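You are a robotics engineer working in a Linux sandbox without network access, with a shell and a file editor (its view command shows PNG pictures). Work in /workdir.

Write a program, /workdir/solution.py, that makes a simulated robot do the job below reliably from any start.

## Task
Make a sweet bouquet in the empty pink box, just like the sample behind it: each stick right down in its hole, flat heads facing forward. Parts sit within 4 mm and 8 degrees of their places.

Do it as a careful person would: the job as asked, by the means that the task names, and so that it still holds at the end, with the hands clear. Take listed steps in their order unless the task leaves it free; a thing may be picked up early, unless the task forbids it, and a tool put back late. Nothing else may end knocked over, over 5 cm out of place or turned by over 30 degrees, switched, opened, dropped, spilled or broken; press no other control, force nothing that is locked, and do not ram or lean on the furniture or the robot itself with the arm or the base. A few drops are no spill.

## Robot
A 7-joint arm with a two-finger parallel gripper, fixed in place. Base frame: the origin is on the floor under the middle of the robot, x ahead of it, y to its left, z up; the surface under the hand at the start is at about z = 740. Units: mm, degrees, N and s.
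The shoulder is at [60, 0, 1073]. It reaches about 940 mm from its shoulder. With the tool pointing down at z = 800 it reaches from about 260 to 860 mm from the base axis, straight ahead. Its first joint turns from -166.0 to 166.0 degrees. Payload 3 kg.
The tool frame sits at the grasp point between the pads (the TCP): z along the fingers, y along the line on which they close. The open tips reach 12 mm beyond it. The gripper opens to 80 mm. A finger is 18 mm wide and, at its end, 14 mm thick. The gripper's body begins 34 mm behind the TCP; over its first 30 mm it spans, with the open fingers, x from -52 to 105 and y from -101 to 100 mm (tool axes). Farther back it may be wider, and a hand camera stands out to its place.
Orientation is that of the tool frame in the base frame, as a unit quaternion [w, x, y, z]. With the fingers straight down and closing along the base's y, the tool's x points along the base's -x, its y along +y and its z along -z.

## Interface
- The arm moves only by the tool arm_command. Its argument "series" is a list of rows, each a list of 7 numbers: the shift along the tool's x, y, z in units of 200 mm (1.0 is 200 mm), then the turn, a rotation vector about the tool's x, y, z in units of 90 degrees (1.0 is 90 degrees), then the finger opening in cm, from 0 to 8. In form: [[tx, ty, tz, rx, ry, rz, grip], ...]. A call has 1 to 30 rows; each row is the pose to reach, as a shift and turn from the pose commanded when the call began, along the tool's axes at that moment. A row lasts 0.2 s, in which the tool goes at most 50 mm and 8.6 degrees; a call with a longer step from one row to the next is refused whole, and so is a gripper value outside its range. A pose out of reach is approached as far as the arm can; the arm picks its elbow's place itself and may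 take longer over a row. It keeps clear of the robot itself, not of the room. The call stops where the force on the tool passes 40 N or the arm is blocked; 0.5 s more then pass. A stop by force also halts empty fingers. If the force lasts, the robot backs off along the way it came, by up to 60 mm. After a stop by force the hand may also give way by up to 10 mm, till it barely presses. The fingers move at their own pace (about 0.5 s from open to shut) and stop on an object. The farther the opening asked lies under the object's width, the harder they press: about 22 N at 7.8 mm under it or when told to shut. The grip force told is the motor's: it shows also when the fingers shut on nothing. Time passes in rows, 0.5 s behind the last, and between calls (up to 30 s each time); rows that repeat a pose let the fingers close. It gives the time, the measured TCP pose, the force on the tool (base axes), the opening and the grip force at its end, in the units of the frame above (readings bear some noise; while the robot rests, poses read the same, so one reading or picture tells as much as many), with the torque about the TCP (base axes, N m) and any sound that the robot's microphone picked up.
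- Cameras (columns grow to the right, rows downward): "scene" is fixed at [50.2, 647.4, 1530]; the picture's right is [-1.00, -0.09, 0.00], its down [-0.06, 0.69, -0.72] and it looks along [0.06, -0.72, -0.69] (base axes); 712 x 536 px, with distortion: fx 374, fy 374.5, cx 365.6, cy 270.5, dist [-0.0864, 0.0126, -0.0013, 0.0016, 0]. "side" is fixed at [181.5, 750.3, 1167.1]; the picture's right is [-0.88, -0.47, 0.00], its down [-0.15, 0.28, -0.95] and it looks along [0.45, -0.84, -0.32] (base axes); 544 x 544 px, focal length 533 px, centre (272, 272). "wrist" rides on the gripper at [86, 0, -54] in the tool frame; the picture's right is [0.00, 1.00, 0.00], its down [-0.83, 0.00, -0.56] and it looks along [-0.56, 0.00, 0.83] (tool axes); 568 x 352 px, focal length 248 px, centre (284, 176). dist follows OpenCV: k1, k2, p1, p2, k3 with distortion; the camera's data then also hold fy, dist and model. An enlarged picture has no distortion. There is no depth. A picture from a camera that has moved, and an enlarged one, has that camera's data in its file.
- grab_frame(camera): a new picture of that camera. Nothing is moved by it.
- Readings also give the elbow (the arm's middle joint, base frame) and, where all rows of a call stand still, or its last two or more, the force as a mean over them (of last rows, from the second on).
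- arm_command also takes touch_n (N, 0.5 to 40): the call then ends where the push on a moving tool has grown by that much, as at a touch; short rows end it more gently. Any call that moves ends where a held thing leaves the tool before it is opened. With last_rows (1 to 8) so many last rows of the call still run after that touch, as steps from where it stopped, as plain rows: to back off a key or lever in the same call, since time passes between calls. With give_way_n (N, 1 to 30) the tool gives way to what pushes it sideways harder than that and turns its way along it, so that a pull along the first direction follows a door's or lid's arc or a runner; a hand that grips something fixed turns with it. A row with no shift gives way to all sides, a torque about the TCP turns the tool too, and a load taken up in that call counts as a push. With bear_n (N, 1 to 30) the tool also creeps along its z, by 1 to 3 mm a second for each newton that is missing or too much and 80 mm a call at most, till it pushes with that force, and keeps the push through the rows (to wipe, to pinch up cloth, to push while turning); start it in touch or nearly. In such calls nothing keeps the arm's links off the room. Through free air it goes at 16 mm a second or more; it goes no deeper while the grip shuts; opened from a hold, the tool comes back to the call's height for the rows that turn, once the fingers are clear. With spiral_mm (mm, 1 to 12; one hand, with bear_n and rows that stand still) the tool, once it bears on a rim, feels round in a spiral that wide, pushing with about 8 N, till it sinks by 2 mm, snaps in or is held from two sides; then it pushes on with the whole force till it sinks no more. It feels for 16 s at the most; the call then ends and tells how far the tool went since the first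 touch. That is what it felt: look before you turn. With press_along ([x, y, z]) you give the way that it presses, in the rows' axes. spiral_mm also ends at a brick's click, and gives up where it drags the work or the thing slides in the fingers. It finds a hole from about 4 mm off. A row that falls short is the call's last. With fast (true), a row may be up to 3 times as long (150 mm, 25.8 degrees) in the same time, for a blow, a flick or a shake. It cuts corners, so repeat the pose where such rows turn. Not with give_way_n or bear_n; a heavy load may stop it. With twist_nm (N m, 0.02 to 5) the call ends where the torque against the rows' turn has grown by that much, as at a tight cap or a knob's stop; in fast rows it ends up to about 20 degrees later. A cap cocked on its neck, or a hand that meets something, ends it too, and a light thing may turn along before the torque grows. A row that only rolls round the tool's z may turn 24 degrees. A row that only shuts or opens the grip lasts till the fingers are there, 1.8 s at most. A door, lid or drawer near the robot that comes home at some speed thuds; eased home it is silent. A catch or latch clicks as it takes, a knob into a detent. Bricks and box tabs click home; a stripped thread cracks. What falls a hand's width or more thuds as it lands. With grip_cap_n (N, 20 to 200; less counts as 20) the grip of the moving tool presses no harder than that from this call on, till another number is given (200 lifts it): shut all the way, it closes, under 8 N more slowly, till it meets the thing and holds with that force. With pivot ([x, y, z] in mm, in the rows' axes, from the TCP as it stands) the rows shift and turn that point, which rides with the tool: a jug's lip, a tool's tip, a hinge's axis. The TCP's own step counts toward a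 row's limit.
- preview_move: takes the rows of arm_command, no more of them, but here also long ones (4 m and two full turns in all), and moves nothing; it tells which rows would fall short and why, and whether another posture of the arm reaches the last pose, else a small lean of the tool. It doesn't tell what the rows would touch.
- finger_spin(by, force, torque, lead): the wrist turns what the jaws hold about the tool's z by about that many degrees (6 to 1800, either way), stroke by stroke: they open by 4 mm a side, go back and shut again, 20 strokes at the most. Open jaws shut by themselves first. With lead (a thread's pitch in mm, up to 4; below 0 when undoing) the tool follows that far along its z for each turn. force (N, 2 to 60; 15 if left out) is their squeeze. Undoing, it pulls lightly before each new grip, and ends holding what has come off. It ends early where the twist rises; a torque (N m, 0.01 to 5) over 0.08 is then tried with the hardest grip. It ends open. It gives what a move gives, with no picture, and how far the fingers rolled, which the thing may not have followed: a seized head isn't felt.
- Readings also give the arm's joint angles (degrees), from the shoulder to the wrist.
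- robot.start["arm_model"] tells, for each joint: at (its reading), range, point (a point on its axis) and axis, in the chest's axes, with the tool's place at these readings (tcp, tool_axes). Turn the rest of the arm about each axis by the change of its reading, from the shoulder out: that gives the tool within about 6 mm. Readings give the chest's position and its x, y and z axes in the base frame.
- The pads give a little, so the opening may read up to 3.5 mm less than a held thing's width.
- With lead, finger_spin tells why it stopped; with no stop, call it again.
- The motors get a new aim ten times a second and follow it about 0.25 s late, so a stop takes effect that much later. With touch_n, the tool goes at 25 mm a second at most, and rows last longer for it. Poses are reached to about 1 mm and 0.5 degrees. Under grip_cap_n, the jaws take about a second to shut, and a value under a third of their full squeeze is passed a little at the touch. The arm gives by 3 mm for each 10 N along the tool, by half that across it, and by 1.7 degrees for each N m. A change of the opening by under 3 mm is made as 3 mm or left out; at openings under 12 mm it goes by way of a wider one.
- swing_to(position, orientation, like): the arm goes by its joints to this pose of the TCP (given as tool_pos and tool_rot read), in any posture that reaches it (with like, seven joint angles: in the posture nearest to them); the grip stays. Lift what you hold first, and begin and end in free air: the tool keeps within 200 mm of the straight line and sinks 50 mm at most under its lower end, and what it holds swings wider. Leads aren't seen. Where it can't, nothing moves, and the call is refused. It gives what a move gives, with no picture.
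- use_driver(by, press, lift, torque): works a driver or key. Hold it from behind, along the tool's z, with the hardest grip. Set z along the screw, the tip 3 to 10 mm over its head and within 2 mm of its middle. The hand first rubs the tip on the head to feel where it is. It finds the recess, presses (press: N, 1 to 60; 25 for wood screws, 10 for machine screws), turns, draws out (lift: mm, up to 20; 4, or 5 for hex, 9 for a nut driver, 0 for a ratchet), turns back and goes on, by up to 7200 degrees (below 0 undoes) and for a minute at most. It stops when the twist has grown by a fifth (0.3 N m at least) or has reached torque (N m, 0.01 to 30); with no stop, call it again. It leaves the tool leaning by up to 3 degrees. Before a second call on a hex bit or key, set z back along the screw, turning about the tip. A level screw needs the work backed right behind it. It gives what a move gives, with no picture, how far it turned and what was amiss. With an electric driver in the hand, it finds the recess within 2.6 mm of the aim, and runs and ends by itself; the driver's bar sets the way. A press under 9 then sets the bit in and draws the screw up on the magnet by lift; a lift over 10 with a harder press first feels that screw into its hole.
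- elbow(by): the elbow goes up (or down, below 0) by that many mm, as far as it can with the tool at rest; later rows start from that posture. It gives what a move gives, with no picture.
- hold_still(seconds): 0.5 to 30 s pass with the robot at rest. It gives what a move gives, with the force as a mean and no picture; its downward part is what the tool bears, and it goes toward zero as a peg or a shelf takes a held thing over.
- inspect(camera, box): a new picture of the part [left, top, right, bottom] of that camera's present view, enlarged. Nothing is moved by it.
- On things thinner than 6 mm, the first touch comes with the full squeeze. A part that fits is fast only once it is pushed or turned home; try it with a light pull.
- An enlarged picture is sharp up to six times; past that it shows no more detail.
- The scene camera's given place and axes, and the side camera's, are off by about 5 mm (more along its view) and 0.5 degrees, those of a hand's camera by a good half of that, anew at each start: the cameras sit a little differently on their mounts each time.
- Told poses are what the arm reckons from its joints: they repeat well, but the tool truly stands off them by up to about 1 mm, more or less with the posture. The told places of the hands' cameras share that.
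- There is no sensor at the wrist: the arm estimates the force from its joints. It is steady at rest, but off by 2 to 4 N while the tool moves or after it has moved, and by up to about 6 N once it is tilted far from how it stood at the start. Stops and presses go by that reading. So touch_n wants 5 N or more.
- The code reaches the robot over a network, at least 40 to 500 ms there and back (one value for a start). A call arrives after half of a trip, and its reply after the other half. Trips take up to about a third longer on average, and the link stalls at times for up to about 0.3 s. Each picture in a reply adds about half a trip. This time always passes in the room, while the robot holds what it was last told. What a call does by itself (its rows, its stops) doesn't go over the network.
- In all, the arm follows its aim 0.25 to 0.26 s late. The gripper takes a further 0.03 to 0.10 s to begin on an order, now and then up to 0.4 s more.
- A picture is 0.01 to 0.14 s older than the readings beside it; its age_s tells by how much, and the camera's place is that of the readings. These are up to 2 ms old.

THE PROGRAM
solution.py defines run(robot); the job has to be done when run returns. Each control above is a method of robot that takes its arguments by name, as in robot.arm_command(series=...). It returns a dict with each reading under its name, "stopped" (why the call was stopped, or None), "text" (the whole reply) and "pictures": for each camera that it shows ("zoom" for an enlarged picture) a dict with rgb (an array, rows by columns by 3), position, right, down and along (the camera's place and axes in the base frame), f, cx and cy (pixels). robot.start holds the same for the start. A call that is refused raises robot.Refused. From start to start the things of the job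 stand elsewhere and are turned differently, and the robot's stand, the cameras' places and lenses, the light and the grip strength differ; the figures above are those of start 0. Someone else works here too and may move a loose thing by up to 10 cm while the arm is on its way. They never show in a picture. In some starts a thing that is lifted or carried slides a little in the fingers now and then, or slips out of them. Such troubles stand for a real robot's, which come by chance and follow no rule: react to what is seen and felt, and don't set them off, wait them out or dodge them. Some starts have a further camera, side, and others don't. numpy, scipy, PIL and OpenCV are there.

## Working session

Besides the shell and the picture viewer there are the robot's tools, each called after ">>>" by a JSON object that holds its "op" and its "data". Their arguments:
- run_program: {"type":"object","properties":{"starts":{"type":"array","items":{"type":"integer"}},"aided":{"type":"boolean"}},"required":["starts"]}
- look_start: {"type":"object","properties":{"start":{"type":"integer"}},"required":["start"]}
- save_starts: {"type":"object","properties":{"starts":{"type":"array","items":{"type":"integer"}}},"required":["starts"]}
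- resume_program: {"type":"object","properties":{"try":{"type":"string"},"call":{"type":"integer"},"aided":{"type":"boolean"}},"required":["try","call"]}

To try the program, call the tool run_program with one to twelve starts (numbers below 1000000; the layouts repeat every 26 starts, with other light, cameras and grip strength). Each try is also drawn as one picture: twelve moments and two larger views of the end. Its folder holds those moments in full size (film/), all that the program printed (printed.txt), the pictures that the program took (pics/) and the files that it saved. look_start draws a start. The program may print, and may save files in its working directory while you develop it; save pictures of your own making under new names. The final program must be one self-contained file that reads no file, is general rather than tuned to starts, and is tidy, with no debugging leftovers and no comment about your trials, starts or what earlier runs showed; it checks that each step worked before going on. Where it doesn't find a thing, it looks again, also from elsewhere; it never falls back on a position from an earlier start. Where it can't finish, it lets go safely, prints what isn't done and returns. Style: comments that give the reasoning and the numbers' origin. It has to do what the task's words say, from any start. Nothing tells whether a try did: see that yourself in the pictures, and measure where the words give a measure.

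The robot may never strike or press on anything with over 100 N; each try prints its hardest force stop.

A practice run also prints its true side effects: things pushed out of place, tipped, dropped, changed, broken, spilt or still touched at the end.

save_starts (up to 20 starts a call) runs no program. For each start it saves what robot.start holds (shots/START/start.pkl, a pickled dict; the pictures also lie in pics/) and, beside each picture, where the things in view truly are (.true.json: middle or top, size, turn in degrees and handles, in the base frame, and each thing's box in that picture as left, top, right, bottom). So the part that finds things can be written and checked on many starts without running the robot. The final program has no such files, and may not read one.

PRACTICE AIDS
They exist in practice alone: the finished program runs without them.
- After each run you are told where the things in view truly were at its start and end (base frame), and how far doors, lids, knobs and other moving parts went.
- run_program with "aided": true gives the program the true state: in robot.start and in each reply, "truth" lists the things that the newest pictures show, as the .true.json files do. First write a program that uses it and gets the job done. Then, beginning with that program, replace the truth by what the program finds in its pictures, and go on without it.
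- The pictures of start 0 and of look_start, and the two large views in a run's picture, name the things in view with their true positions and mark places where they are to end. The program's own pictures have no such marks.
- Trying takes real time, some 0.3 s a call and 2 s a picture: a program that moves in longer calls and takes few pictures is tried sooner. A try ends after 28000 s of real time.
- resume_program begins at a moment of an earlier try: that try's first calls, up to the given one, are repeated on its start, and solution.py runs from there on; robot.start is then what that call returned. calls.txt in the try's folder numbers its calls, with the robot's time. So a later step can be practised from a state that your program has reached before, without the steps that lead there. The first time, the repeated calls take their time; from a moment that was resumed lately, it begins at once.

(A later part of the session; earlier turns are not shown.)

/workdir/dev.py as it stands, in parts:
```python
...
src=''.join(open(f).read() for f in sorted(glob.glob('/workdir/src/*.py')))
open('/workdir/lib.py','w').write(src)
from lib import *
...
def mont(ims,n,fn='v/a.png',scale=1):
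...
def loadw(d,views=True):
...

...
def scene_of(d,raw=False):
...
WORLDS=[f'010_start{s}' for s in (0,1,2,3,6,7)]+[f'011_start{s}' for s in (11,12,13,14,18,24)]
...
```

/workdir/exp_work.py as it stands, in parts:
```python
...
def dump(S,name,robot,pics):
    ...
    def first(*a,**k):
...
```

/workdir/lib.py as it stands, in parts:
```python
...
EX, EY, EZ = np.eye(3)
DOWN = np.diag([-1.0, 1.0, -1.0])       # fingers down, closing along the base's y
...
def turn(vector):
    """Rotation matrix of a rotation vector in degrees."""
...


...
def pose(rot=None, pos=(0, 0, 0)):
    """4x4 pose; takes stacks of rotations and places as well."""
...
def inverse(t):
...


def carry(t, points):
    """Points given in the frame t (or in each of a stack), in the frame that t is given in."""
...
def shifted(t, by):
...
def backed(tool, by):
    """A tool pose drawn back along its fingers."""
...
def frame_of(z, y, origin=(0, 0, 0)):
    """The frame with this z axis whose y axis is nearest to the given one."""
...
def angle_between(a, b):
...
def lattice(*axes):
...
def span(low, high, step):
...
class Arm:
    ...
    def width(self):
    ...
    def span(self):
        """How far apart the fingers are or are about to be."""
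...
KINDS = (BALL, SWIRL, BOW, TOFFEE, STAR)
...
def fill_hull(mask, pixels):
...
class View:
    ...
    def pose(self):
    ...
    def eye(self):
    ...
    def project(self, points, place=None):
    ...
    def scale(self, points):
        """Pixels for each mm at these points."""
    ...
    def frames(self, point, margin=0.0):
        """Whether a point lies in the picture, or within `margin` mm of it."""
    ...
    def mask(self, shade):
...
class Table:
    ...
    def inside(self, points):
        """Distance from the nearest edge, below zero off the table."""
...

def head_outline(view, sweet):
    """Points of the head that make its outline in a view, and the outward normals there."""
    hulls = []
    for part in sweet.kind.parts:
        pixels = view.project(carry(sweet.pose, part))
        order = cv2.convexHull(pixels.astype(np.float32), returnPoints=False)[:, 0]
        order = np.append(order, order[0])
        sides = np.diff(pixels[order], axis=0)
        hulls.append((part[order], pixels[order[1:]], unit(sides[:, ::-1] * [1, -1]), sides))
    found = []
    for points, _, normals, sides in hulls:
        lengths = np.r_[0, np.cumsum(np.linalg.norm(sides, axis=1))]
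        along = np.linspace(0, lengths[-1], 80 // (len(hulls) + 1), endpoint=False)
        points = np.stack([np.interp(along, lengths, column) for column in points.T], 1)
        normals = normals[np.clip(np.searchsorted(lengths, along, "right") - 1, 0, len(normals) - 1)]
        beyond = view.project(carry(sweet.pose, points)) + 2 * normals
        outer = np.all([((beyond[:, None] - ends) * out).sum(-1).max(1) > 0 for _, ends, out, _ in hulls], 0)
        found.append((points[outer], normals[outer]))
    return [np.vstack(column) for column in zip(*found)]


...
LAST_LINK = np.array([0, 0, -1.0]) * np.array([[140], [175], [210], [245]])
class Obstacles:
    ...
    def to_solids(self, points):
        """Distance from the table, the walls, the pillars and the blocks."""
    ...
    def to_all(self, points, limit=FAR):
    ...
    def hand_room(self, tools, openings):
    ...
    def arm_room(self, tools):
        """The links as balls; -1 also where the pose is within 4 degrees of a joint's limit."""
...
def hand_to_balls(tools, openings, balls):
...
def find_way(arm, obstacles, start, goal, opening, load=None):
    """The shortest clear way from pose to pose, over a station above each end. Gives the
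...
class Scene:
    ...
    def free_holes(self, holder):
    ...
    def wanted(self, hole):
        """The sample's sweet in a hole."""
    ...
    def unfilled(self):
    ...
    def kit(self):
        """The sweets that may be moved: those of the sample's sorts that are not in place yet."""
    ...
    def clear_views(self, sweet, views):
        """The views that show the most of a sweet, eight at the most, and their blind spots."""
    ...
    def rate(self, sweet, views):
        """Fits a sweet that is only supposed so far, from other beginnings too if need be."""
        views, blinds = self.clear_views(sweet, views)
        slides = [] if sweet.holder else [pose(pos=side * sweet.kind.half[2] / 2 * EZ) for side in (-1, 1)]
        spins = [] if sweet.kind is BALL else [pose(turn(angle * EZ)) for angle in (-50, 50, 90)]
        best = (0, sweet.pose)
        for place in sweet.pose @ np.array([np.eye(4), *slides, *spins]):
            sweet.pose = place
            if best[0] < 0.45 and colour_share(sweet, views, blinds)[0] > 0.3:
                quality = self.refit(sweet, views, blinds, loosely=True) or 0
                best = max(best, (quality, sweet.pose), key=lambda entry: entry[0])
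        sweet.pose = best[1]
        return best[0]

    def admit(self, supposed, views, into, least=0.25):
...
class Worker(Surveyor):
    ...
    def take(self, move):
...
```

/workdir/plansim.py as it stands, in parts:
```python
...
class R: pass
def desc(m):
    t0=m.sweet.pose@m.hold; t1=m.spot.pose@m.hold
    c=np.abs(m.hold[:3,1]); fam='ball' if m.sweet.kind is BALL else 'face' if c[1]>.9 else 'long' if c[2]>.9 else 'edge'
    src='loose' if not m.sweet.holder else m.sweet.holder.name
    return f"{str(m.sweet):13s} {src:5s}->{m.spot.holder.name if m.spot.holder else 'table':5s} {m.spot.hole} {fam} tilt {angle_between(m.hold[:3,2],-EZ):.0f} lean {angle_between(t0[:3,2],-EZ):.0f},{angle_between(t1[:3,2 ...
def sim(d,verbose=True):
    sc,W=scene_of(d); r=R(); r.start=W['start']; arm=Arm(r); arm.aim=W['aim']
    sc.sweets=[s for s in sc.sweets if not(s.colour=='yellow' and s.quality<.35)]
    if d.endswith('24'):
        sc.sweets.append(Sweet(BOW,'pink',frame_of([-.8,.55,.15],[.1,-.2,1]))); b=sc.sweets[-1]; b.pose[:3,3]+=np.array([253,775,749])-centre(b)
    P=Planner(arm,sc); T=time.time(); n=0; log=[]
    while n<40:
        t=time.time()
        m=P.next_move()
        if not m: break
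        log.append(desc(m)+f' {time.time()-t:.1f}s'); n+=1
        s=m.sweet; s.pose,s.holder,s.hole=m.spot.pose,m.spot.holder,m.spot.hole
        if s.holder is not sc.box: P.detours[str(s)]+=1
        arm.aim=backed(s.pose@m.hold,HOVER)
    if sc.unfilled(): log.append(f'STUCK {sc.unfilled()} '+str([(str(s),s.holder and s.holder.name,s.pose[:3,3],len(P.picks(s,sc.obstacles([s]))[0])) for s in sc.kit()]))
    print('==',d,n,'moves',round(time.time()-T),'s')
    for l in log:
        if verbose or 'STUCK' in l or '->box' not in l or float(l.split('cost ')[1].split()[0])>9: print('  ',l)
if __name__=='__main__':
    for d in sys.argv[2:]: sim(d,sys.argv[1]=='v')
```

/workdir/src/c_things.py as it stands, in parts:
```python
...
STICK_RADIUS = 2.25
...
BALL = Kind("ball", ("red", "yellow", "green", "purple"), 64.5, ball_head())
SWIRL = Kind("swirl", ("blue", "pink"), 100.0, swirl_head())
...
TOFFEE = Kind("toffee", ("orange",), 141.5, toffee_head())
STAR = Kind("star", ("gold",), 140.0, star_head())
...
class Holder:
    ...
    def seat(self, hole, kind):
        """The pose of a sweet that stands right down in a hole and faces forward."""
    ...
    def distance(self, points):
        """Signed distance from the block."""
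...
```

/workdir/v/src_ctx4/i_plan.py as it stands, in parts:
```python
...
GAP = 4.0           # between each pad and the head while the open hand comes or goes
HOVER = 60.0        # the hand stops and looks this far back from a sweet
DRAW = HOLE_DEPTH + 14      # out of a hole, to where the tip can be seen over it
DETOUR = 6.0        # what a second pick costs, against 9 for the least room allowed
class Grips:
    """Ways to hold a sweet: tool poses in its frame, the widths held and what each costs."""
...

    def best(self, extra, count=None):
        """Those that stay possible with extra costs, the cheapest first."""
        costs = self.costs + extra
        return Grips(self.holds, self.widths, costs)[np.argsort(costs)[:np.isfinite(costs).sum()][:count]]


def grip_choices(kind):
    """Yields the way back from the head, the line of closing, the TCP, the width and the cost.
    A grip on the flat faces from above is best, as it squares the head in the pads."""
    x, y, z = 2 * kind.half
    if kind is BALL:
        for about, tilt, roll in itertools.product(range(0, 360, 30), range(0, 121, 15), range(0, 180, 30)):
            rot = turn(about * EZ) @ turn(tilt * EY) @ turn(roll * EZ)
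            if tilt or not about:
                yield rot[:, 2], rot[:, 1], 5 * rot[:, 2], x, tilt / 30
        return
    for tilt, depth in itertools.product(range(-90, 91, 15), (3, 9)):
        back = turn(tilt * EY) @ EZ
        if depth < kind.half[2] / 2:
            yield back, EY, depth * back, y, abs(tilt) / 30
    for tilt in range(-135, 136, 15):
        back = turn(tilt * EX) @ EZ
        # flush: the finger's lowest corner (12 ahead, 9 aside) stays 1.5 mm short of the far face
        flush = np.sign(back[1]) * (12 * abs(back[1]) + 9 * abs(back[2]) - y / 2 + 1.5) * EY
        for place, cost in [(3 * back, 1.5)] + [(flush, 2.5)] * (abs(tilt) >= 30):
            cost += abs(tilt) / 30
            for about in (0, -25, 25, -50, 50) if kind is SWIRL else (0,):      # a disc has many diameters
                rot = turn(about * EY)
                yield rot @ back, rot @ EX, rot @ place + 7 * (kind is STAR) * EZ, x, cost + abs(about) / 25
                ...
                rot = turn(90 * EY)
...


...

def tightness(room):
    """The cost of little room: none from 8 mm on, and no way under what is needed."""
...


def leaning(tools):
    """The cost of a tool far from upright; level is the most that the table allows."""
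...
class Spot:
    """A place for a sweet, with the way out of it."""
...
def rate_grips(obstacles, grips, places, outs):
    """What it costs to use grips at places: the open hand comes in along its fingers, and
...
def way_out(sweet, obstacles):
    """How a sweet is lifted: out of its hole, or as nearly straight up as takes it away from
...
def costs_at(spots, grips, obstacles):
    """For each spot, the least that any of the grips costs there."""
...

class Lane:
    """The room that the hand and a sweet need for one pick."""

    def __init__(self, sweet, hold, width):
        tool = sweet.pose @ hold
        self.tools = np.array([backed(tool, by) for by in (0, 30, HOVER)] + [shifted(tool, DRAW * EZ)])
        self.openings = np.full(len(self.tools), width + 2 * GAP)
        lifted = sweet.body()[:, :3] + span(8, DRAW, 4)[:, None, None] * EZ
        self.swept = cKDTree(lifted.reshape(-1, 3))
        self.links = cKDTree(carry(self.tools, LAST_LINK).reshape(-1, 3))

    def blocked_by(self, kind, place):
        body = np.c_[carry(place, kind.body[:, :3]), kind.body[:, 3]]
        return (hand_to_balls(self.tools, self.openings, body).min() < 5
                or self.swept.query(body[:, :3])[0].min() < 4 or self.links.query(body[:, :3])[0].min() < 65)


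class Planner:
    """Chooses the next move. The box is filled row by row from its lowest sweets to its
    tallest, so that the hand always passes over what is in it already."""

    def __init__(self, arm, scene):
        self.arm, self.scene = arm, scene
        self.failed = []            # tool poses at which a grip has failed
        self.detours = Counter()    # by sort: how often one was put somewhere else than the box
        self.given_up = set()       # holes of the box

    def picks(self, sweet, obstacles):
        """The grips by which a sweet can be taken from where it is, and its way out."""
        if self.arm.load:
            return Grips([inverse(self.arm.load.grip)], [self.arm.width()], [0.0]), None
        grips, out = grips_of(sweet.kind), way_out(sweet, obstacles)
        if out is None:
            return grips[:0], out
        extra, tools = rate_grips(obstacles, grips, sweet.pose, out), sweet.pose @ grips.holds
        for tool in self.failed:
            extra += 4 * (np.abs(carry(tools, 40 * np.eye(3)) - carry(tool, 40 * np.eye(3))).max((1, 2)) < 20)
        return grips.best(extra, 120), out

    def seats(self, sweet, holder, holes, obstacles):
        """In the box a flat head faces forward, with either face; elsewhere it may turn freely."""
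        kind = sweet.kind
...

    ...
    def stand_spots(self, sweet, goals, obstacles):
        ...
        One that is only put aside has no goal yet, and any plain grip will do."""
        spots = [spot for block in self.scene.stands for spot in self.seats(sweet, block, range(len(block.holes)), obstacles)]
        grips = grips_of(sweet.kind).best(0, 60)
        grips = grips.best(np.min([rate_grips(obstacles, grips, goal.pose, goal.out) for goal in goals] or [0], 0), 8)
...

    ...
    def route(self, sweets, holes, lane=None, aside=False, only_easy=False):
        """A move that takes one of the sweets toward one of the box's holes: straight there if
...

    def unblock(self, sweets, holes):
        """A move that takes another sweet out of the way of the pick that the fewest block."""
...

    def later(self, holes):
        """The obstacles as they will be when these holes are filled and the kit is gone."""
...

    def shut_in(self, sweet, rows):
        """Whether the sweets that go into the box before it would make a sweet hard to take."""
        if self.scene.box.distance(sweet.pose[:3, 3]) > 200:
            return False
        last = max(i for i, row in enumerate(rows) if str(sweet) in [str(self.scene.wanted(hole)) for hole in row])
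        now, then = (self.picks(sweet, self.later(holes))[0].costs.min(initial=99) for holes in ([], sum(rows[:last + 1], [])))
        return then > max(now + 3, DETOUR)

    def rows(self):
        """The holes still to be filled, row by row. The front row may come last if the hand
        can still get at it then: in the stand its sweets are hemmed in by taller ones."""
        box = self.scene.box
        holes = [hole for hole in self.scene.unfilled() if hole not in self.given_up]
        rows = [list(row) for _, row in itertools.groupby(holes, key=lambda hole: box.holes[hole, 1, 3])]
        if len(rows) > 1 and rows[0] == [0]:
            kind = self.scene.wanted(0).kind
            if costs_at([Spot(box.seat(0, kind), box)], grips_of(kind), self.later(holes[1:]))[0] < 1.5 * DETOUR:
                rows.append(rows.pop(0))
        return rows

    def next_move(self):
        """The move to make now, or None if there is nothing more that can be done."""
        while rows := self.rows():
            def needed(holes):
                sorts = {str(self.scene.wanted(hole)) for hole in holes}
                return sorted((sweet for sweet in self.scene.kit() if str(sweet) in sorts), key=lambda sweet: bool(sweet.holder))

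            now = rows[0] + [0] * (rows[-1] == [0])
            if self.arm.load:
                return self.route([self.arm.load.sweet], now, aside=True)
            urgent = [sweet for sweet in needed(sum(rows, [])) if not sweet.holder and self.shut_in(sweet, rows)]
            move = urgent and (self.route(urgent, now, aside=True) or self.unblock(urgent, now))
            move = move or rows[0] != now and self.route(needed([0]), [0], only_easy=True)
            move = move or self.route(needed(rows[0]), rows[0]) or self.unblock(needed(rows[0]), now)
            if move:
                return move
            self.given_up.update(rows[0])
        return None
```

```bash
cd /workdir && python3 - <<'E'
def sub(f,a,b):
    s=open(f).read(); assert a in s,(f,a); open(f,'w').write(s.replace(a,b,1))
f='src/i_plan.py'
s=open(f).read(); a=s.index('def grip_choices('); b=s.index('def tightness(')
s=s[:a]+'''def flush(back, normal, beyond):
    """How far along a normal the TCP is when the finger's lowest corner (12 mm ahead of it and
    9 aside) reaches so far beyond: the way to take a thing off a level top with a leaning hand."""
    along = back @ normal
    return np.sign(along) * (12 * abs(along) + 9 * np.sqrt(max(1 - along ** 2, 0)) - beyond) * normal


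def edge_choices(kind, tilts, rises, abouts, slides):
    """Grips on the rim of a flat head. Those with a rise stay that much short of the far face."""
    x, y, z = 2 * kind.half
    for tilt, rise in itertools.product(tilts, rises):
        back = turn(tilt * EX) @ EZ
        if rise is None or abs(tilt) >= 30:
            place = 3 * back if rise is None else flush(back, EY, y / 2 - rise)
            cost = (1.5 if rise is None else 2 + rise / 3) + abs(tilt) / 30
            for about, slide in itertools.product(abouts if kind is SWIRL else (0,), slides):
                rot = turn(about * EY)          # a disc has many diameters
                slide *= 16 if kind is TOFFEE else 4
                yield (rot @ back, rot @ EX, rot @ (place + (slide + 7 * (kind is STAR)) * EZ), x,
                       cost + abs(about) / 25 + 2 * bool(slide))
            for side in (-1, 1) * (kind is TOFFEE and 45 <= abs(tilt)):         # lengthwise, beside the stick
                rot = turn(90 * EY)
                yield rot @ back, EZ, rot @ place + 14.5 * side * EX, z, cost + 6


def plain_choices(kind):
    """Yields the way back from the head, the line of closing, the TCP, the width and the cost.
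    A grip on the flat faces from above is best, as it squares the head in the pads."""
    if kind is BALL:
        for about, tilt, roll in itertools.product(range(0, 360, 30), range(0, 121, 15), range(0, 180, 30)):
            rot = turn(about * EZ) @ turn(tilt * EY) @ turn(roll * EZ)
            if tilt or not about:
                yield rot[:, 2], rot[:, 1], 5 * rot[:, 2], 2 * kind.half[0], tilt / 30
        return
    for tilt, depth in itertools.product(range(-90, 91, 15), (3, 9)):
        back = turn(tilt * EY) @ EZ
        if depth < kind.half[2] / 2:
            yield back, EY, depth * back, 2 * kind.half[1], abs(tilt) / 30
    yield from edge_choices(kind, range(-135, 136, 15), (None, 1.5), (0, -25, 25, -50, 50), (0,))


def tight_choices(kind):
    """More grips for a sweet that lies in a tight place, with its y upright: in finer steps,
    off the middle of the pads, and on the stick."""
    if kind is BALL:
        for about, tilt, slant in lattice(np.arange(0, 180, 7.5), range(-60, 61, 15), (-20, -10, 0, 10, 20)):
            rot = turn(-90 * EX) @ turn(about * EZ) @ turn(slant * EX) @ turn(tilt * EY)
            for aside, depth in ((0, 6), (-4, 6), (4, 6)):
                yield (rot[:, 2], rot[:, 1], rot @ (aside, 0, depth), 2 * kind.half[0],
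                       1 + abs(aside) / 2 + angle_between(rot[:, 2], EZ) / 30)
    else:
        tilts = [side * tilt for side in (-1, 1) for tilt in range(40, 141, 10)]
        yield from edge_choices(kind, tilts, (1.5, 3.5), range(-50, 51, 10), (-1, 0, 1))
    for below, about, tilt in lattice(np.arange(14, kind.reach - kind.neck - 5, 12), range(0, 360, 15), range(45, 136, 15)):
        rot, back = turn(about * EZ), turn(tilt * EX) @ EZ
        if kind is BALL or about % 45 == 0:
            yield (rot @ back, rot @ EX, rot @ flush(back, EY, 4.3) - (kind.neck + below) * EZ, 2 * STICK_RADIUS,
                   5 + below / 30 + tilt / 60 + abs(tilt - 90) / 20)


@functools.cache
def grips_of(kind, choices=plain_choices):
    """Each choice with the camera on either side, unless the hand itself would meet the sweet."""
    backs, closings, places, widths, costs = (np.array(column * 2) for column in zip(*choices(kind)))
    closings[len(closings) // 2:] *= -1
    grips = Grips(frame_of(-backs, closings, places), widths, costs)
    room = np.min([hand_to_balls(backed(grips.holds, by), grips.widths + 2 * GAP, kind.body) for by in (0, 15, 30)], 0)
    return grips[room > 1]


'''+s[b:]
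a=s.index('class Lane:')
s=s[:a]+'''class Lane:
    """The room that the hand and a sweet need: the hand's poses, and the sweet's shifts."""

    def __init__(self, sweet, tools, opening, shifts):
        self.tools, self.openings = np.array(tools), np.full(len(tools), opening)
        self.swept = cKDTree((sweet.body()[:, :3] + shifts[:, None]).reshape(-1, 3))
        self.links = cKDTree(carry(self.tools, LAST_LINK).reshape(-1, 3))

    def blocked_by(self, kind, place):
        body = np.c_[carry(place, kind.body[:, :3]), kind.body[:, 3]]
        return (hand_to_balls(self.tools, self.openings, body).min() < 5
                or self.swept.query(body[:, :3])[0].min() < 4 or self.links.query(body[:, :3])[0].min() < 65)


def pick_lane(sweet, hold, width):
    tool = sweet.pose @ hold
    tools = [backed(tool, by) for by in (0, 30, HOVER)] + [shifted(tool, DRAW * EZ)]
    return Lane(sweet, tools, width + 2 * GAP, span(8, DRAW, 4)[:, None] * EZ)


class Drag:
    """A lying sweet that no grip can reach is pressed by the shut fingertips and drawn along."""

    def __init__(self, sweet, tool, by, cost):
        self.sweet, self.tool, self.by, self.cost = sweet, tool, by, cost

    def lane(self):
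        shifts = span(0, 1, 0.1)[:, None] * self.by
        tools = [shifted(self.tool, shift + height * EZ) for shift in shifts for height in (0, HOVER)]
        return Lane(self.sweet, tools, 0, np.r_[shifts, 8 * EZ[None]] + 3 * EZ)


def presses(sweet):
    """Tool poses with the lowest part of the shut fingertips (18 by 28 mm) on a head. They
    keep their hold on it up to a lean of 30 degrees."""
    rots = np.array([turn(about * EZ) @ turn(lean * EY) @ turn(roll * EZ) @ DOWN for lean in (0, 10, 20, 30)
                     for about in range(0, 360 if lean else 1, 30) for roll in range(0, 360, 30 if lean else 10)])
    lowest = np.c_[np.clip(-10 * rots[:, 2, :2], -1, 1) * (9, 14), np.full(len(rots), 12)]
    top = (*sweet.pose[:2, 3], sweet.body()[:, 2].max())
    return pose(rots, top - (rots @ lowest[..., None])[..., 0])


def rate_presses(obstacles, tools):
    """What it costs to come straight down to these poses with the fingers shut, or to leave them."""
    costs = angle_between(tools[:, :3, 2], -EZ) / 15
    for height in (0, HOVER / 2, HOVER):
        alive = np.isfinite(costs)
        if alive.any():
            costs[alive] += tightness(obstacles.hand_room(shifted(tools[alive], height * EZ), 0)) / (1 + height / 20)
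    for height in (0, HOVER):
        alive = np.isfinite(costs)
        if alive.any():
            costs[alive] += tightness(obstacles.arm_room(shifted(tools[alive], height * EZ))[0]) / 3
    return costs


def straight_drags(sweet, obstacles):
    """Drags of up to 150 mm along which the sweet brushes no harder against anything than now."""
    tools = presses(sweet)
    costs = rate_presses(obstacles, tools)
    order = np.argsort(costs)[:min(np.isfinite(costs).sum(), 150)]
    tools, costs, body, drags = tools[order], costs[order], sweet.body(), []
    least = np.minimum(obstacles.to_all(body[:, :3] + 2 * EZ) - body[:, 3], 1) - 1
    under = sweet.pose[:3, 3] - (sweet.kind.half[1] + 12) * EZ
    for about in range(0, 360, 20):
        alive, worst = np.arange(len(tools)), costs.copy()
        for length in range(10, 151, 10):
            by = length * turn(about * EZ) @ EX
            if (not len(alive) or (obstacles.to_all(body[:, :3] + by + 2 * EZ) - body[:, 3] < least).any()
                    or obstacles.to_solids((under + by)[None])[0] > -6 or obstacles.table.inside(under + by) < 50):
                break
            worst[alive] = np.maximum(worst[alive], tightness(obstacles.hand_room(shifted(tools[alive], by), 0)))
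            alive = alive[np.isfinite(worst[alive])]
            best = alive[np.argsort(worst[alive])[:12]]
            if length % 30 == 0 or length == 20:
                totals = np.maximum(worst[best], rate_presses(obstacles, shifted(tools[best], by)))
                if np.isfinite(totals).any():
                    drags.append(Drag(sweet, tools[best[totals.argmin()]], by, totals.min() + length / 60))
    return drags


class Planner:
    """Chooses the next move. The box is filled row by row from its lowest sweets to its
    tallest, so that the hand always passes over what is in it already."""

    def __init__(self, arm, scene):
        self.arm, self.scene = arm, scene
        self.failed = []            # tool poses at which a grip has failed
        self.detours = Counter()    # by sort: how often one was moved, but not into the box
        self.lane = None            # that is being cleared

    def shunned(self, tools):
        """The cost of coming near where the hand has failed before."""
        marks = carry(tools, 40 * np.eye(3))
        return sum(4 * (np.abs(marks - carry(tool, 40 * np.eye(3))).max((1, 2)) < 20) for tool in self.failed)

    def picks(self, sweet, obstacles):
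        """The grips by which a sweet can be taken from where it is, and its way out."""
        if self.arm.load:
            return Grips([inverse(self.arm.load.grip)], [self.arm.width()], [0.0]), None
        found, out = grips_of(sweet.kind)[:0], way_out(sweet, obstacles)
        for choices in (plain_choices, tight_choices):
            if out is not None and (choices is plain_choices or not sweet.holder and found.costs.min(initial=99) > DETOUR):
                grips = grips_of(sweet.kind, choices)
                grips = grips.best(rate_grips(obstacles, grips, sweet.pose, out) + self.shunned(sweet.pose @ grips.holds), 120)
                found = (found + grips).best(0, 120)
        return found, out

'''+s[s.index('    def seats('):s.index('    def unblock(')]+'''    def drags(self, sweet, obstacles):
        """Drags after which a sweet can be taken, the best first."""
        if sweet.holder or sweet.kind is BALL or self.detours[str(sweet)] > 8 or way_out(sweet, obstacles) is None:
            return []
        drags = straight_drags(sweet, obstacles)
        grips = grips_of(sweet.kind)
        grips = grips[np.isfinite(leaning(sweet.pose @ grips.holds)) & (np.abs((sweet.pose @ grips.holds)[:, 2, 1]) < 0.3)]
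        ends = costs_at([Spot(shifted(sweet.pose, drag.by)) for drag in drags], grips, obstacles)
        for drag, end in zip(drags, ends):
            drag.cost += DETOUR + 2 * end + np.sum(self.shunned(drag.tool[None]))
        return sorted((drag for drag in drags if np.isfinite(drag.cost)), key=lambda drag: drag.cost)

    def drag(self, sweets):
        drags = [drag for sweet in sweets for drag in self.drags(sweet, self.scene.obstacles([sweet]))[:3]]
        return next((drag for drag in sorted(drags, key=lambda drag: drag.cost) if find_way(
            self.arm, self.scene.obstacles(), self.arm.aim, shifted(drag.tool, HOVER * EZ), 0)), None)

    def unblock(self, sweets, holes):
        """A move that takes another sweet out of the way of the pick or drag that the fewest block."""
        scene, options = self.scene, []
        for sweet in sweets:
            movable = [other for other in scene.kit() if other is not sweet and self.detours[str(other)] <= 8]
            obstacles = scene.obstacles([sweet, *movable])
            picks, _ = self.picks(sweet, obstacles)
            lanes = [(cost, pick_lane(sweet, hold, width)) for hold, width, cost in zip(picks.holds[:20], picks.widths, picks.costs)]
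            if picks.costs.min(initial=99) > 2 * DETOUR:
                lanes += [(drag.cost, drag.lane()) for drag in self.drags(sweet, obstacles)[:8]]
            for cost, lane in lanes:
                blockers = [other for other in movable if lane.blocked_by(other.kind, other.pose)]
                options.append((cost + DETOUR * len(blockers), lane, blockers))
        for _, lane, blockers in sorted((option for option in options if option[2]), key=lambda option: option[0])[:5]:
            move = self.route(blockers, holes, lane, aside=True) or self.drag(blockers)
            if move:
                return move
        return None

    def advance(self, sweets, holes, aside=False):
        """A move that brings one of the sweets nearer to the box: itself, or what is in its way."""
        move = self.route(sweets, holes, aside=aside)
        if move is None or move.cost > 4.5 * DETOUR:
            move = self.drag(sweets) or move
        return move or self.unblock(sweets, holes)

'''+s[s.index('    def later('):s.index('    def shut_in(')]+'''    def shut_in(self, sweet, rows):
        """Whether the sweets that go into the box before it would make a sweet hard to take."""
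        if self.scene.box.distance(sweet.pose[:3, 3]) > 160:
            return False
        last = max(i for i, row in enumerate(rows) if str(sweet) in [str(self.scene.wanted(hole)) for hole in row])
        now, then = (self.picks(sweet, self.later(holes))[0].costs.min(initial=np.inf) for holes in ([], sum(rows[:last + 1], [])))
        return then >= max(now + 3, DETOUR)

    def rows(self):
        """The holes still to be filled, row by row. The front row may come last if the hand
        can still get at it then: in the stand its sweets are hemmed in by taller ones."""
        box, holes = self.scene.box, self.scene.unfilled()
        rows = [list(row) for _, row in itertools.groupby(holes, key=lambda hole: box.holes[hole, 1, 3])]
        if len(rows) > 1 and rows[0] == [0]:
            kind = self.scene.wanted(0).kind
            if costs_at([Spot(box.seat(0, kind), box)], grips_of(kind), self.later(holes[1:]))[0] < 1.5 * DETOUR:
                rows.append(rows.pop(0))
        return rows

    def next_move(self):
        """The move to make now, or None if there is nothing more that can be done."""
        def needed(holes):
            sorts = {str(self.scene.wanted(hole)) for hole in holes}
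            return sorted((sweet for sweet in self.scene.kit() if str(sweet) in sorts), key=lambda sweet: bool(sweet.holder))

        rows = self.rows()
        if not rows:
            return None
        now = rows[0] + [0] * (rows[-1] == [0])
        if self.arm.load:
            return self.route([self.arm.load.sweet], now, aside=True)
        urgent = [sweet for sweet in needed(sum(rows, [])) if not sweet.holder and self.shut_in(sweet, rows)]
        move = urgent and self.advance(urgent, now, aside=True)
        move = move or rows[0] != now and self.route(needed([0]), [0], only_easy=True)
        for row in rows:
            move = move or self.advance(needed(row), row)
        return move or None
'''
open(f,'w').write(s)
sub(f,'''    def best(self, extra, count=None):''','''    def __add__(self, other):
        return Grips(*(np.concatenate([getattr(self, name), getattr(other, name)]) for name in ("holds", "widths", "costs")))

    def best(self, extra, count=None):''')
sub(f,'''        self.lane = None            # that is being cleared
''','')
sub(f,'''        spots = [spot for block in self.scene.stands for spot in self.seats(sweet, block, range(len(block.holes)), obstacles)]
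''','''        spots = [spot for block in self.scene.stands for spot in self.seats(sweet, block, self.scene.free_holes(block), obstacles)]
''')
s=open('plansim.py').read()
s=s.replace("def desc(m):\n","def desc(m):\n    if isinstance(m,Drag): return f\"{str(m.sweet):13s} DRAG {m.by[:2]} lean {angle_between(m.tool[:3,2],-EZ):.0f} cost {m.cost:.1f}\"\n")
s=s.replace("fam='ball' if","fam='stick' if m.width<5 else 'ball' if")
s=s.replace("        s=m.sweet; s.pose","        if isinstance(m,Drag):\n            m.sweet.pose=shifted(m.sweet.pose,m.by); P.detours[str(m.sweet)]+=1; arm.aim=shifted(m.tool,m.by+HOVER*EZ); continue\n        s=m.sweet; s.pose")
a=s.index("    sc.sweets=[s for"); b=s.index("    P=Planner")
s=s[:a]+s[b:]
s=s.replace("for d in sys.argv[2:]: sim(d,sys.argv[1]=='v')","for n in sys.argv[2:]: sim(WORLDS[int(n)],sys.argv[1]=='v'); sys.stdout.flush()")
s=s.replace("while n<40:","while n<40 and time.time()-T<400:")
open('plansim.py','w').write(s)
E
sleep 420; cat v/rs1.txt v/rs2.txt
```

```text
32 s 16 [] [] 010_start0 z 740.3 pink swirl* 0.5 q0.78; blue swirl* 0.5 q0.73
69 s 16 [] [] 010_start1 z 740.3 red ball* 1.7 q0.75; yellow ball* 1.5 q0.59; blue swirl* 1.4 q0.70
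194 s 16 ['pink bow'] [] 010_start2 z 740.4 pink swirl* 2.9 q0.85; orange toffee* 1.7 q0.69; yellow ball* 1.9 q0.64; orange toffee* 1.9 q0.74; orange toffee* 1.1 q0.64
71 s 16 [] [] 010_start3 z 740.7 blue swirl* 1.2 q0.86; pink swirl* 1.2 q0.96; yellow ball* 1.8 q0.67; orange toffee* 1.8 q0.71
40 s 16 [] [] 013_start4 z 739.0 yellow ball* 0.5 q0.72; blue swirl* 1.1 q0.77; orange toffee* 0.9 q0.67; orange toffee* 1.5 q0.63
26 s 16 [] [] 013_start5 z 740.5 pink swirl* 2.7 q0.86; yellow ball* 1.9 q0.79; red ball* 1.4 q0.72
42 s 16 [] [] 010_start6 z 740.0 pink swirl* 2.7 q0.78; yellow ball* 1.1 q0.77; blue swirl* 1.2 q0.70
87 s 16 [] [] 011_start13 z 739.7 pink swirl* 0.9 q0.84; pink swirl* 0.6 q0.94; blue swirl* 0.3 q0.80; yellow ball* 0.9 q0.64; orange toffee* 1.3 q0.78
58 s 16 [] [] 011_start14 z 741.5 gold star 3.0 q0.78; orange toffee* 2.5 q0.72; orange toffee* 3.9 q0.70
23 s 16 [] [] 013_start15 z 740.5 yellow ball* 1.8 q0.73; orange toffee* 1.1 q0.70
67 s 16 [] [] 013_start16 z 740.1 pink swirl* 0.5 q0.80; pink swirl* 0.8 q0.78; yellow ball* 1.0 q0.75
52 s 16 [] [] 014_start17 z 740.7 yellow ball* 1.2 q0.75; blue swirl* 0.9 q0.76
33 s 16 [] [] 011_start18 z 741.3 red ball* 2.4 q0.72; yellow ball* 2.1 q0.67; orange toffee* 1.5 q0.63
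114 s 16 [] [] 014_start19 z 739.9 blue swirl* 0.7 q0.90; pink swirl* 0.4 q0.91; yellow ball* 0.6 q0.69; red ball* 1.9 q0.77; orange toffee* 0.5 q0.63; orange toffee* 0.8 q0.73
68 s 16 [] [] 014_start20 z 740.9 red ball* 1.8 q0.80; orange toffee* 1.2 q0.74
```

```bash
cd /workdir && while pgrep -f resurvey.py >/dev/null; do sleep 5; done; tail -n +8 v/rs1.txt; tail -n +9 v/rs2.txt
```

```text
53 s 16 [] [] 010_start7 z 739.9 red ball* 0.6 q0.81; yellow ball* 0.7 q0.82; orange toffee* 2.0 q0.79; blue swirl* 0.4 q0.85; orange toffee* 2.0 q0.80
23 s 16 [] [] 013_start8 z 739.7 red ball* 0.7 q0.77; blue swirl* 0.7 q0.68; blue swirl* 0.5 q0.69; orange toffee* 1.6 q0.75
49 s 16 [] [] 013_start9 z 739.8 blue swirl* 0.2 q0.79; blue swirl* 0.2 q0.72; orange toffee* 1.9 q0.82; orange toffee* 1.1 q0.81
37 s 17 [] [] 013_start10 z 740.3 yellow ball* 1.4 q0.73; blue swirl* 0.6 q0.68; yellow ball* 473.8 q0.42
50 s 16 [] [] 011_start11 z 740.1 yellow ball* 0.9 q0.73; blue swirl* 0.6 q0.79; orange toffee* 1.0 q0.78; orange toffee* 1.5 q0.84; pink swirl* 0.8 q0.54
49 s 16 [] [] 011_start12 z 741.5 green ball 3.0 q0.72; yellow ball* 2.7 q0.71; orange toffee* 1.8 q0.66; orange toffee* 2.3 q0.52
55 s 16 [] [] 014_start21 z 740.4 pink swirl* 1.3 q0.84; orange toffee* 2.7 q0.83; blue swirl* 1.7 q0.62; red ball* 2.0 q0.63; orange toffee* 0.6 q0.68; yellow ball* 1.7 q0.61
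88 s 16 [] [] 014_start22 z 739.4 red ball* 0.6 q0.74; orange toffee* 1.8 q0.81; yellow ball* 0.9 q0.79
79 s 16 [] [] 014_start23 z 739.9 blue swirl* 0.8 q0.76; orange toffee* 2.2 q0.74; yellow ball* 2.1 q0.66; pink swirl* 1.0 q0.55
113 s 16 [] [] 011_start24 z 740.2 pink swirl* 0.8 q0.87; red ball* 0.9 q0.72; orange toffee* 2.3 q0.78; yellow ball* 1.1 q0.85; orange toffee* 2.1 q0.71; pink bow* 2.4 q0.43
72 s 16 [] [] 014_start25 z 739.7 red ball* 0.6 q0.81; orange toffee* 1.8 q0.81; yellow ball* 0.5 q0.70
```

```bash
cd /workdir && python3 - <<'E'
def sub(f,a,b):
    s=open(f).read(); assert a in s,(f,a); open(f,'w').write(s.replace(a,b,1))
sub('src/f_sweets.py','''def head_outline(''','''def colour_around(sweet, views, blinds):
    """The share of a head's surroundings that has its colour too, as on a cloth."""
    hits = seen = 0
    for view, blind in zip(views, blinds):
        inner, outer = blind.copy(), np.zeros_like(blind)
        fill_hull(inner, view.project(carry(sweet.pose, 1.3 * sweet.kind.head)))
        fill_hull(outer, view.project(carry(sweet.pose, 2 * sweet.kind.head)))
        hits, seen = hits + view.mask(sweet.colour)[outer > inner].sum(), seen + (outer > inner).sum()
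    return hits / max(seen, 1)


def head_outline(''')
sub('src/h_scene.py','''        sweet.pose = best[1]
        return best[0]
''','''        sweet.pose = best[1]
        return best[0] and best[0] * (1 - colour_around(sweet, views, blinds)) ** 2
''')
E
cat > t.py <<'E'
from dev import *
for n in (10,24,21):
    d=WORLDS[n]; sc,W=scene_of(d); _,cam,views=loadw(d)
    print(n,[(str(s),round(colour_around(s,*sc.clear_views(s,views)),2)) for s in sc.sweets+sc.pattern if not s.holder or colour_around(s,*sc.clear_views(s,views))>.05])
W=pickle.load(open('v/w/10.pkl','rb')); W['sweets']=[s for s in W['sweets'] if not(s[1]=='yellow' and s[5]<.45 and s[3] is None)]; pickle.dump(W,open('v/w/10.pkl','wb'))
t=time.time()
for k in KINDS: print(k.name,len(grips_of(k)),len(grips_of(k,tight_choices)),round(time.time()-t,1))
E
OMP_NUM_THREADS=1 python3 t.py
cat > psall.sh <<'E'
#!/bin/bash
# psall.sh q|v N... : plan simulation, two at a time
cd /workdir; m=$1; shift; python3 -c "import dev"; mkdir -p v/ps
printf '%s\n' "$@" | DEV_NOBUILD=1 OMP_NUM_THREADS=1 xargs -P2 -I{} sh -c "python3 plansim.py $m {} > v/ps/{}.txt 2>&1"
for n in "$@"; do cat v/ps/$n.txt; done
E
chmod +x psall.sh; sed -i "s#^open('/workdir/lib.py','w').write(src)#import os\nif not os.environ.get('DEV_NOBUILD'): open('/workdir/lib.py','w').write(src)#" dev.py; time ./psall.sh q 1 2 3 4 5 6
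```

```text
10 [('yellow ball', np.float64(0.0)), ('blue swirl', np.float64(0.0)), ('yellow ball', np.float64(0.62))]
24 [('pink swirl', np.float64(0.0)), ('red ball', np.float64(0.0)), ('orange toffee', np.float64(0.0)), ('yellow ball', np.float64(0.0)), ('orange toffee', np.float64(0.0)), ('pink bow', np.float64(0.0))]
21 [('pink swirl', np.float64(0.0)), ('orange toffee', np.float64(0.0)), ('blue swirl', np.float64(0.0)), ('red ball', np.float64(0.0)), ('orange toffee', np.float64(0.0)), ('yellow ball', np.float64(0.0))]
ball 852 4501 3.1
swirl 382 3254 4.9
bow 96 426 5.0
toffee 194 982 5.6
star 110 908 5.9
== 010_start1 21 moves 126 s
   blue swirl    DRAG [-150.    0.] lean 10 cost 35.2 9.5s
   yellow ball   loose->table None ball tilt 90 lean 6,0 cost 20.2 13.2s
   yellow ball   loose->stand 7 ball tilt 45 lean 45,45 cost 12.5 11.8s
   red ball      loose->table None stick tilt 90 lean 18,15 cost 25.4 9.4s
   pink swirl    stand->stand 4 edge tilt 15 lean 14,15 cost 8.0 9.3s
   blue swirl    loose->stand 8 edge tilt 81 lean 10,81 cost 20.2 7.4s
== 010_start2 22 moves 70 s
   gold star     stand->stand 4 face tilt 0 lean 1,0 cost 6.0 7.6s
   orange toffee DRAG [-18.8  -6.8] lean 10 cost 31.2 6.6s
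   orange toffee loose->stand 6 edge tilt 90 lean 0,90 cost 19.9 6.7s
   yellow ball   loose->stand 6 ball tilt 75 lean 6,75 cost 10.6 4.3s
   gold star     stand->stand 0 face tilt 0 lean 0,0 cost 9.0 3.9s
   pink swirl    DRAG [-30.   0.] lean 10 cost 33.3 7.7s
   pink swirl    loose->stand 8 edge tilt 77 lean 12,77 cost 21.0 4.3s
   orange toffee loose->box   13 long tilt 90 lean 10,92 cost 16.7 5.1s
== 010_start3 18 moves 48 s
   yellow ball   loose->stand 2 ball tilt 90 lean 4,90 cost 12.9 3.6s
   pink swirl    loose->box   8 stick tilt 75 lean 15,75 cost 9.8 4.8s
   blue swirl    loose->table None stick tilt 105 lean 15,15 cost 36.8 3.4s
   blue swirl    loose->stand 0 edge tilt 50 lean 40,50 cost 15.8 3.5s
   orange toffee loose->box   13 stick tilt 90 lean 0,90 cost 12.9 5.0s
== 013_start4 19 moves 81 s
   orange toffee DRAG [-10.   17.3] lean 10 cost 40.7 6.5s
   yellow ball   loose->stand 8 ball tilt 90 lean 5,90 cost 13.5 4.3s
   blue swirl    loose->box   9 edge tilt 80 lean 10,80 cost 9.9 6.2s
   pink swirl    stand->stand 7 edge tilt 15 lean 16,15 cost 8.0 6.9s
   orange toffee loose->box   12 long tilt 90 lean 0,90 cost 17.0 11.0s
   orange toffee loose->stand 8 long tilt 90 lean 10,90 cost 25.7 7.4s
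== 013_start5 26 moves 100 s
   yellow ball   loose->table None ball tilt 99 lean 9,10 cost 25.8 9.9s
   yellow ball   loose->stand 6 ball tilt 45 lean 45,45 cost 12.5 5.3s
   red ball      loose->table None stick tilt 90 lean 21,15 cost 26.3 4.4s
   pink swirl    stand->stand 7 edge tilt 15 lean 16,15 cost 8.0 4.7s
   gold star     stand->stand 7 face tilt 0 lean 1,0 cost 6.0 5.3s
   pink swirl    DRAG [-30.  52.] lean 30 cost 46.9 1.9s
   pink swirl    DRAG [-10.   17.3] lean 30 cost 38.0 7.2s
   pink swirl    loose->table None edge tilt 109 lean 27,30 cost 50.3 7.1s
   pink swirl    loose->stand 6 edge tilt 50 lean 40,50 cost 23.8 4.6s
   orange toffee stand->stand 4 face tilt 30 lean 31,30 cost 7.5 4.7s
   pink bow      stand->stand 0 edge tilt 0 lean 0,0 cost 10.1 6.4s
== 010_start6 21 moves 78 s
   yellow ball   loose->stand 6 ball tilt 87 lean 3,87 cost 12.7 5.4s
   blue swirl    loose->table None stick tilt 105 lean 11,15 cost 31.9 6.7s
   blue swirl    loose->stand 7 edge tilt 50 lean 40,50 cost 14.8 5.8s
   gold star     stand->stand 6 face tilt 0 lean 2,0 cost 6.0 11.5s
   pink swirl    DRAG [15.3 12.9] lean 0 cost 37.4 6.4s
   pink swirl    loose->stand 0 edge tilt 77 lean 12,77 cost 22.8 4.9s
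real	4m39.688s
user	7m42.857s
sys	0m21.625s
```

```bash
cd /workdir && (./psall.sh q 0 7 8 9 10 11 12 13 14 15 16 17 18 19 20 21 22 23 24 25 > v/psall.txt 2>&1 &); grep -n "slip\|leav\|left the" -r runs/*/calls.txt | head -3; sed -n 60,75p runs/012_start0/calls.txt | cut -c1-260; ls runs/012_start0 runs/012_start0/film | head -30
```

```text
60 134.8 s arm_command
61 135.8 s arm_command
62 137.4 s arm_command
63 137.6 s grab_frame
64 142.8 s arm_command
65 144.2 s arm_command
66 144.3 s grab_frame
67 145.8 s arm_command
68 148.5 s arm_command
69 149.5 s arm_command
70 151.6 s arm_command
71 151.7 s grab_frame
72 154.3 s arm_command
73 159.4 s arm_command
74 159.5 s grab_frame
75 160.9 s arm_command
runs/012_start0:
calls.txt
end.pkl
film
film.png
log.txt
pics
printed.txt
solution.py
world.pkl

runs/012_start0/film:
00_0s.png
01_18s.png
02_43s.png
03_64s.png
04_109s.png
05_136s.png
06_174s.png
07_205s.png
08_257s.png
09_309s.png
10_386s.png
11_450s.png
```

```bash
cd /workdir && cat > t.py <<'E'
from dev import *
ims=[]
for n in (7,10,13,23,11,24):
    d=WORLDS[n]; sc,W=scene_of(d); _,cam,views=loadw(d)
    for s in sc.sweets:
        if not s.holder and s.kind is not BALL and abs(s.pose[2,1])<.995:
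            tip=carry(s.pose,s.kind.tip); print(n,s,s.pose[:3,3],tip,s.pose[:3,1],[h.distance(tip+10*EZ).round(1) for h in sc.stands])
            vs=sorted([v for v in views if v.frames(tip,-10) and v.frames(s.pose[:3,3],-10)],key=lambda v:-np.linalg.norm(v.project(tip)-v.project(s.pose[:3,3])))
            for v in vs[:2]:
                c=v.project((tip+s.pose[:3,3])/2).astype(int); h=int(75*v.scale(tip)); im=np.pad(v.rgb,((h,h),(h,h),(0,0)))[c[1]:c[1]+2*h,c[0]:c[0]+2*h]
                ims.append(cv2.putText(cv2.resize(im,(320,320),interpolation=cv2.INTER_CUBIC),str(n),(5,25),0,.8,(255,255,255),2))
mont(ims,6)
E
DEV_NOBUILD=1 OMP_NUM_THREADS=1 python3 t.py
```

```text
7 blue swirl [685.1 353.8 840. ] [686.2 356.6 740. ] [ 1.  -0.1  0. ] [np.float64(3.2), np.float64(429.6)]
10 blue swirl [ 587.6 -185.6  840.6] [ 588.5 -183.4  740.6] [0.9 0.5 0. ] [np.float64(2.8), np.float64(325.4)]
13 blue swirl [ 670.  -357.1  796.2] [ 739.3 -311.7  740.2] [-0.5  0.9  0.1] [np.float64(55.0), np.float64(362.6)]
23 pink swirl [804.4 205.6 840.2] [807.2 204.3 740.2] [0.8 0.6 0. ] [np.float64(3.5), np.float64(515.2)]
11 pink swirl [865.2 187.1 760.7] [940.5 123.7 743.1] [-0.6 -0.8 -0. ] [np.float64(101.3), np.float64(648.3)]
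24 orange toffee [801.8 216.1 751. ] [674.4 164.5 784.6] [0.2 0.1 1. ] [np.float64(18.4), np.float64(505.6)]
24 pink bow [239.7 784.2 751.8] [277.5 758.7 745.1] [ 0.1 -0.1  1. ] [np.float64(511.6), np.float64(11.5)]
```

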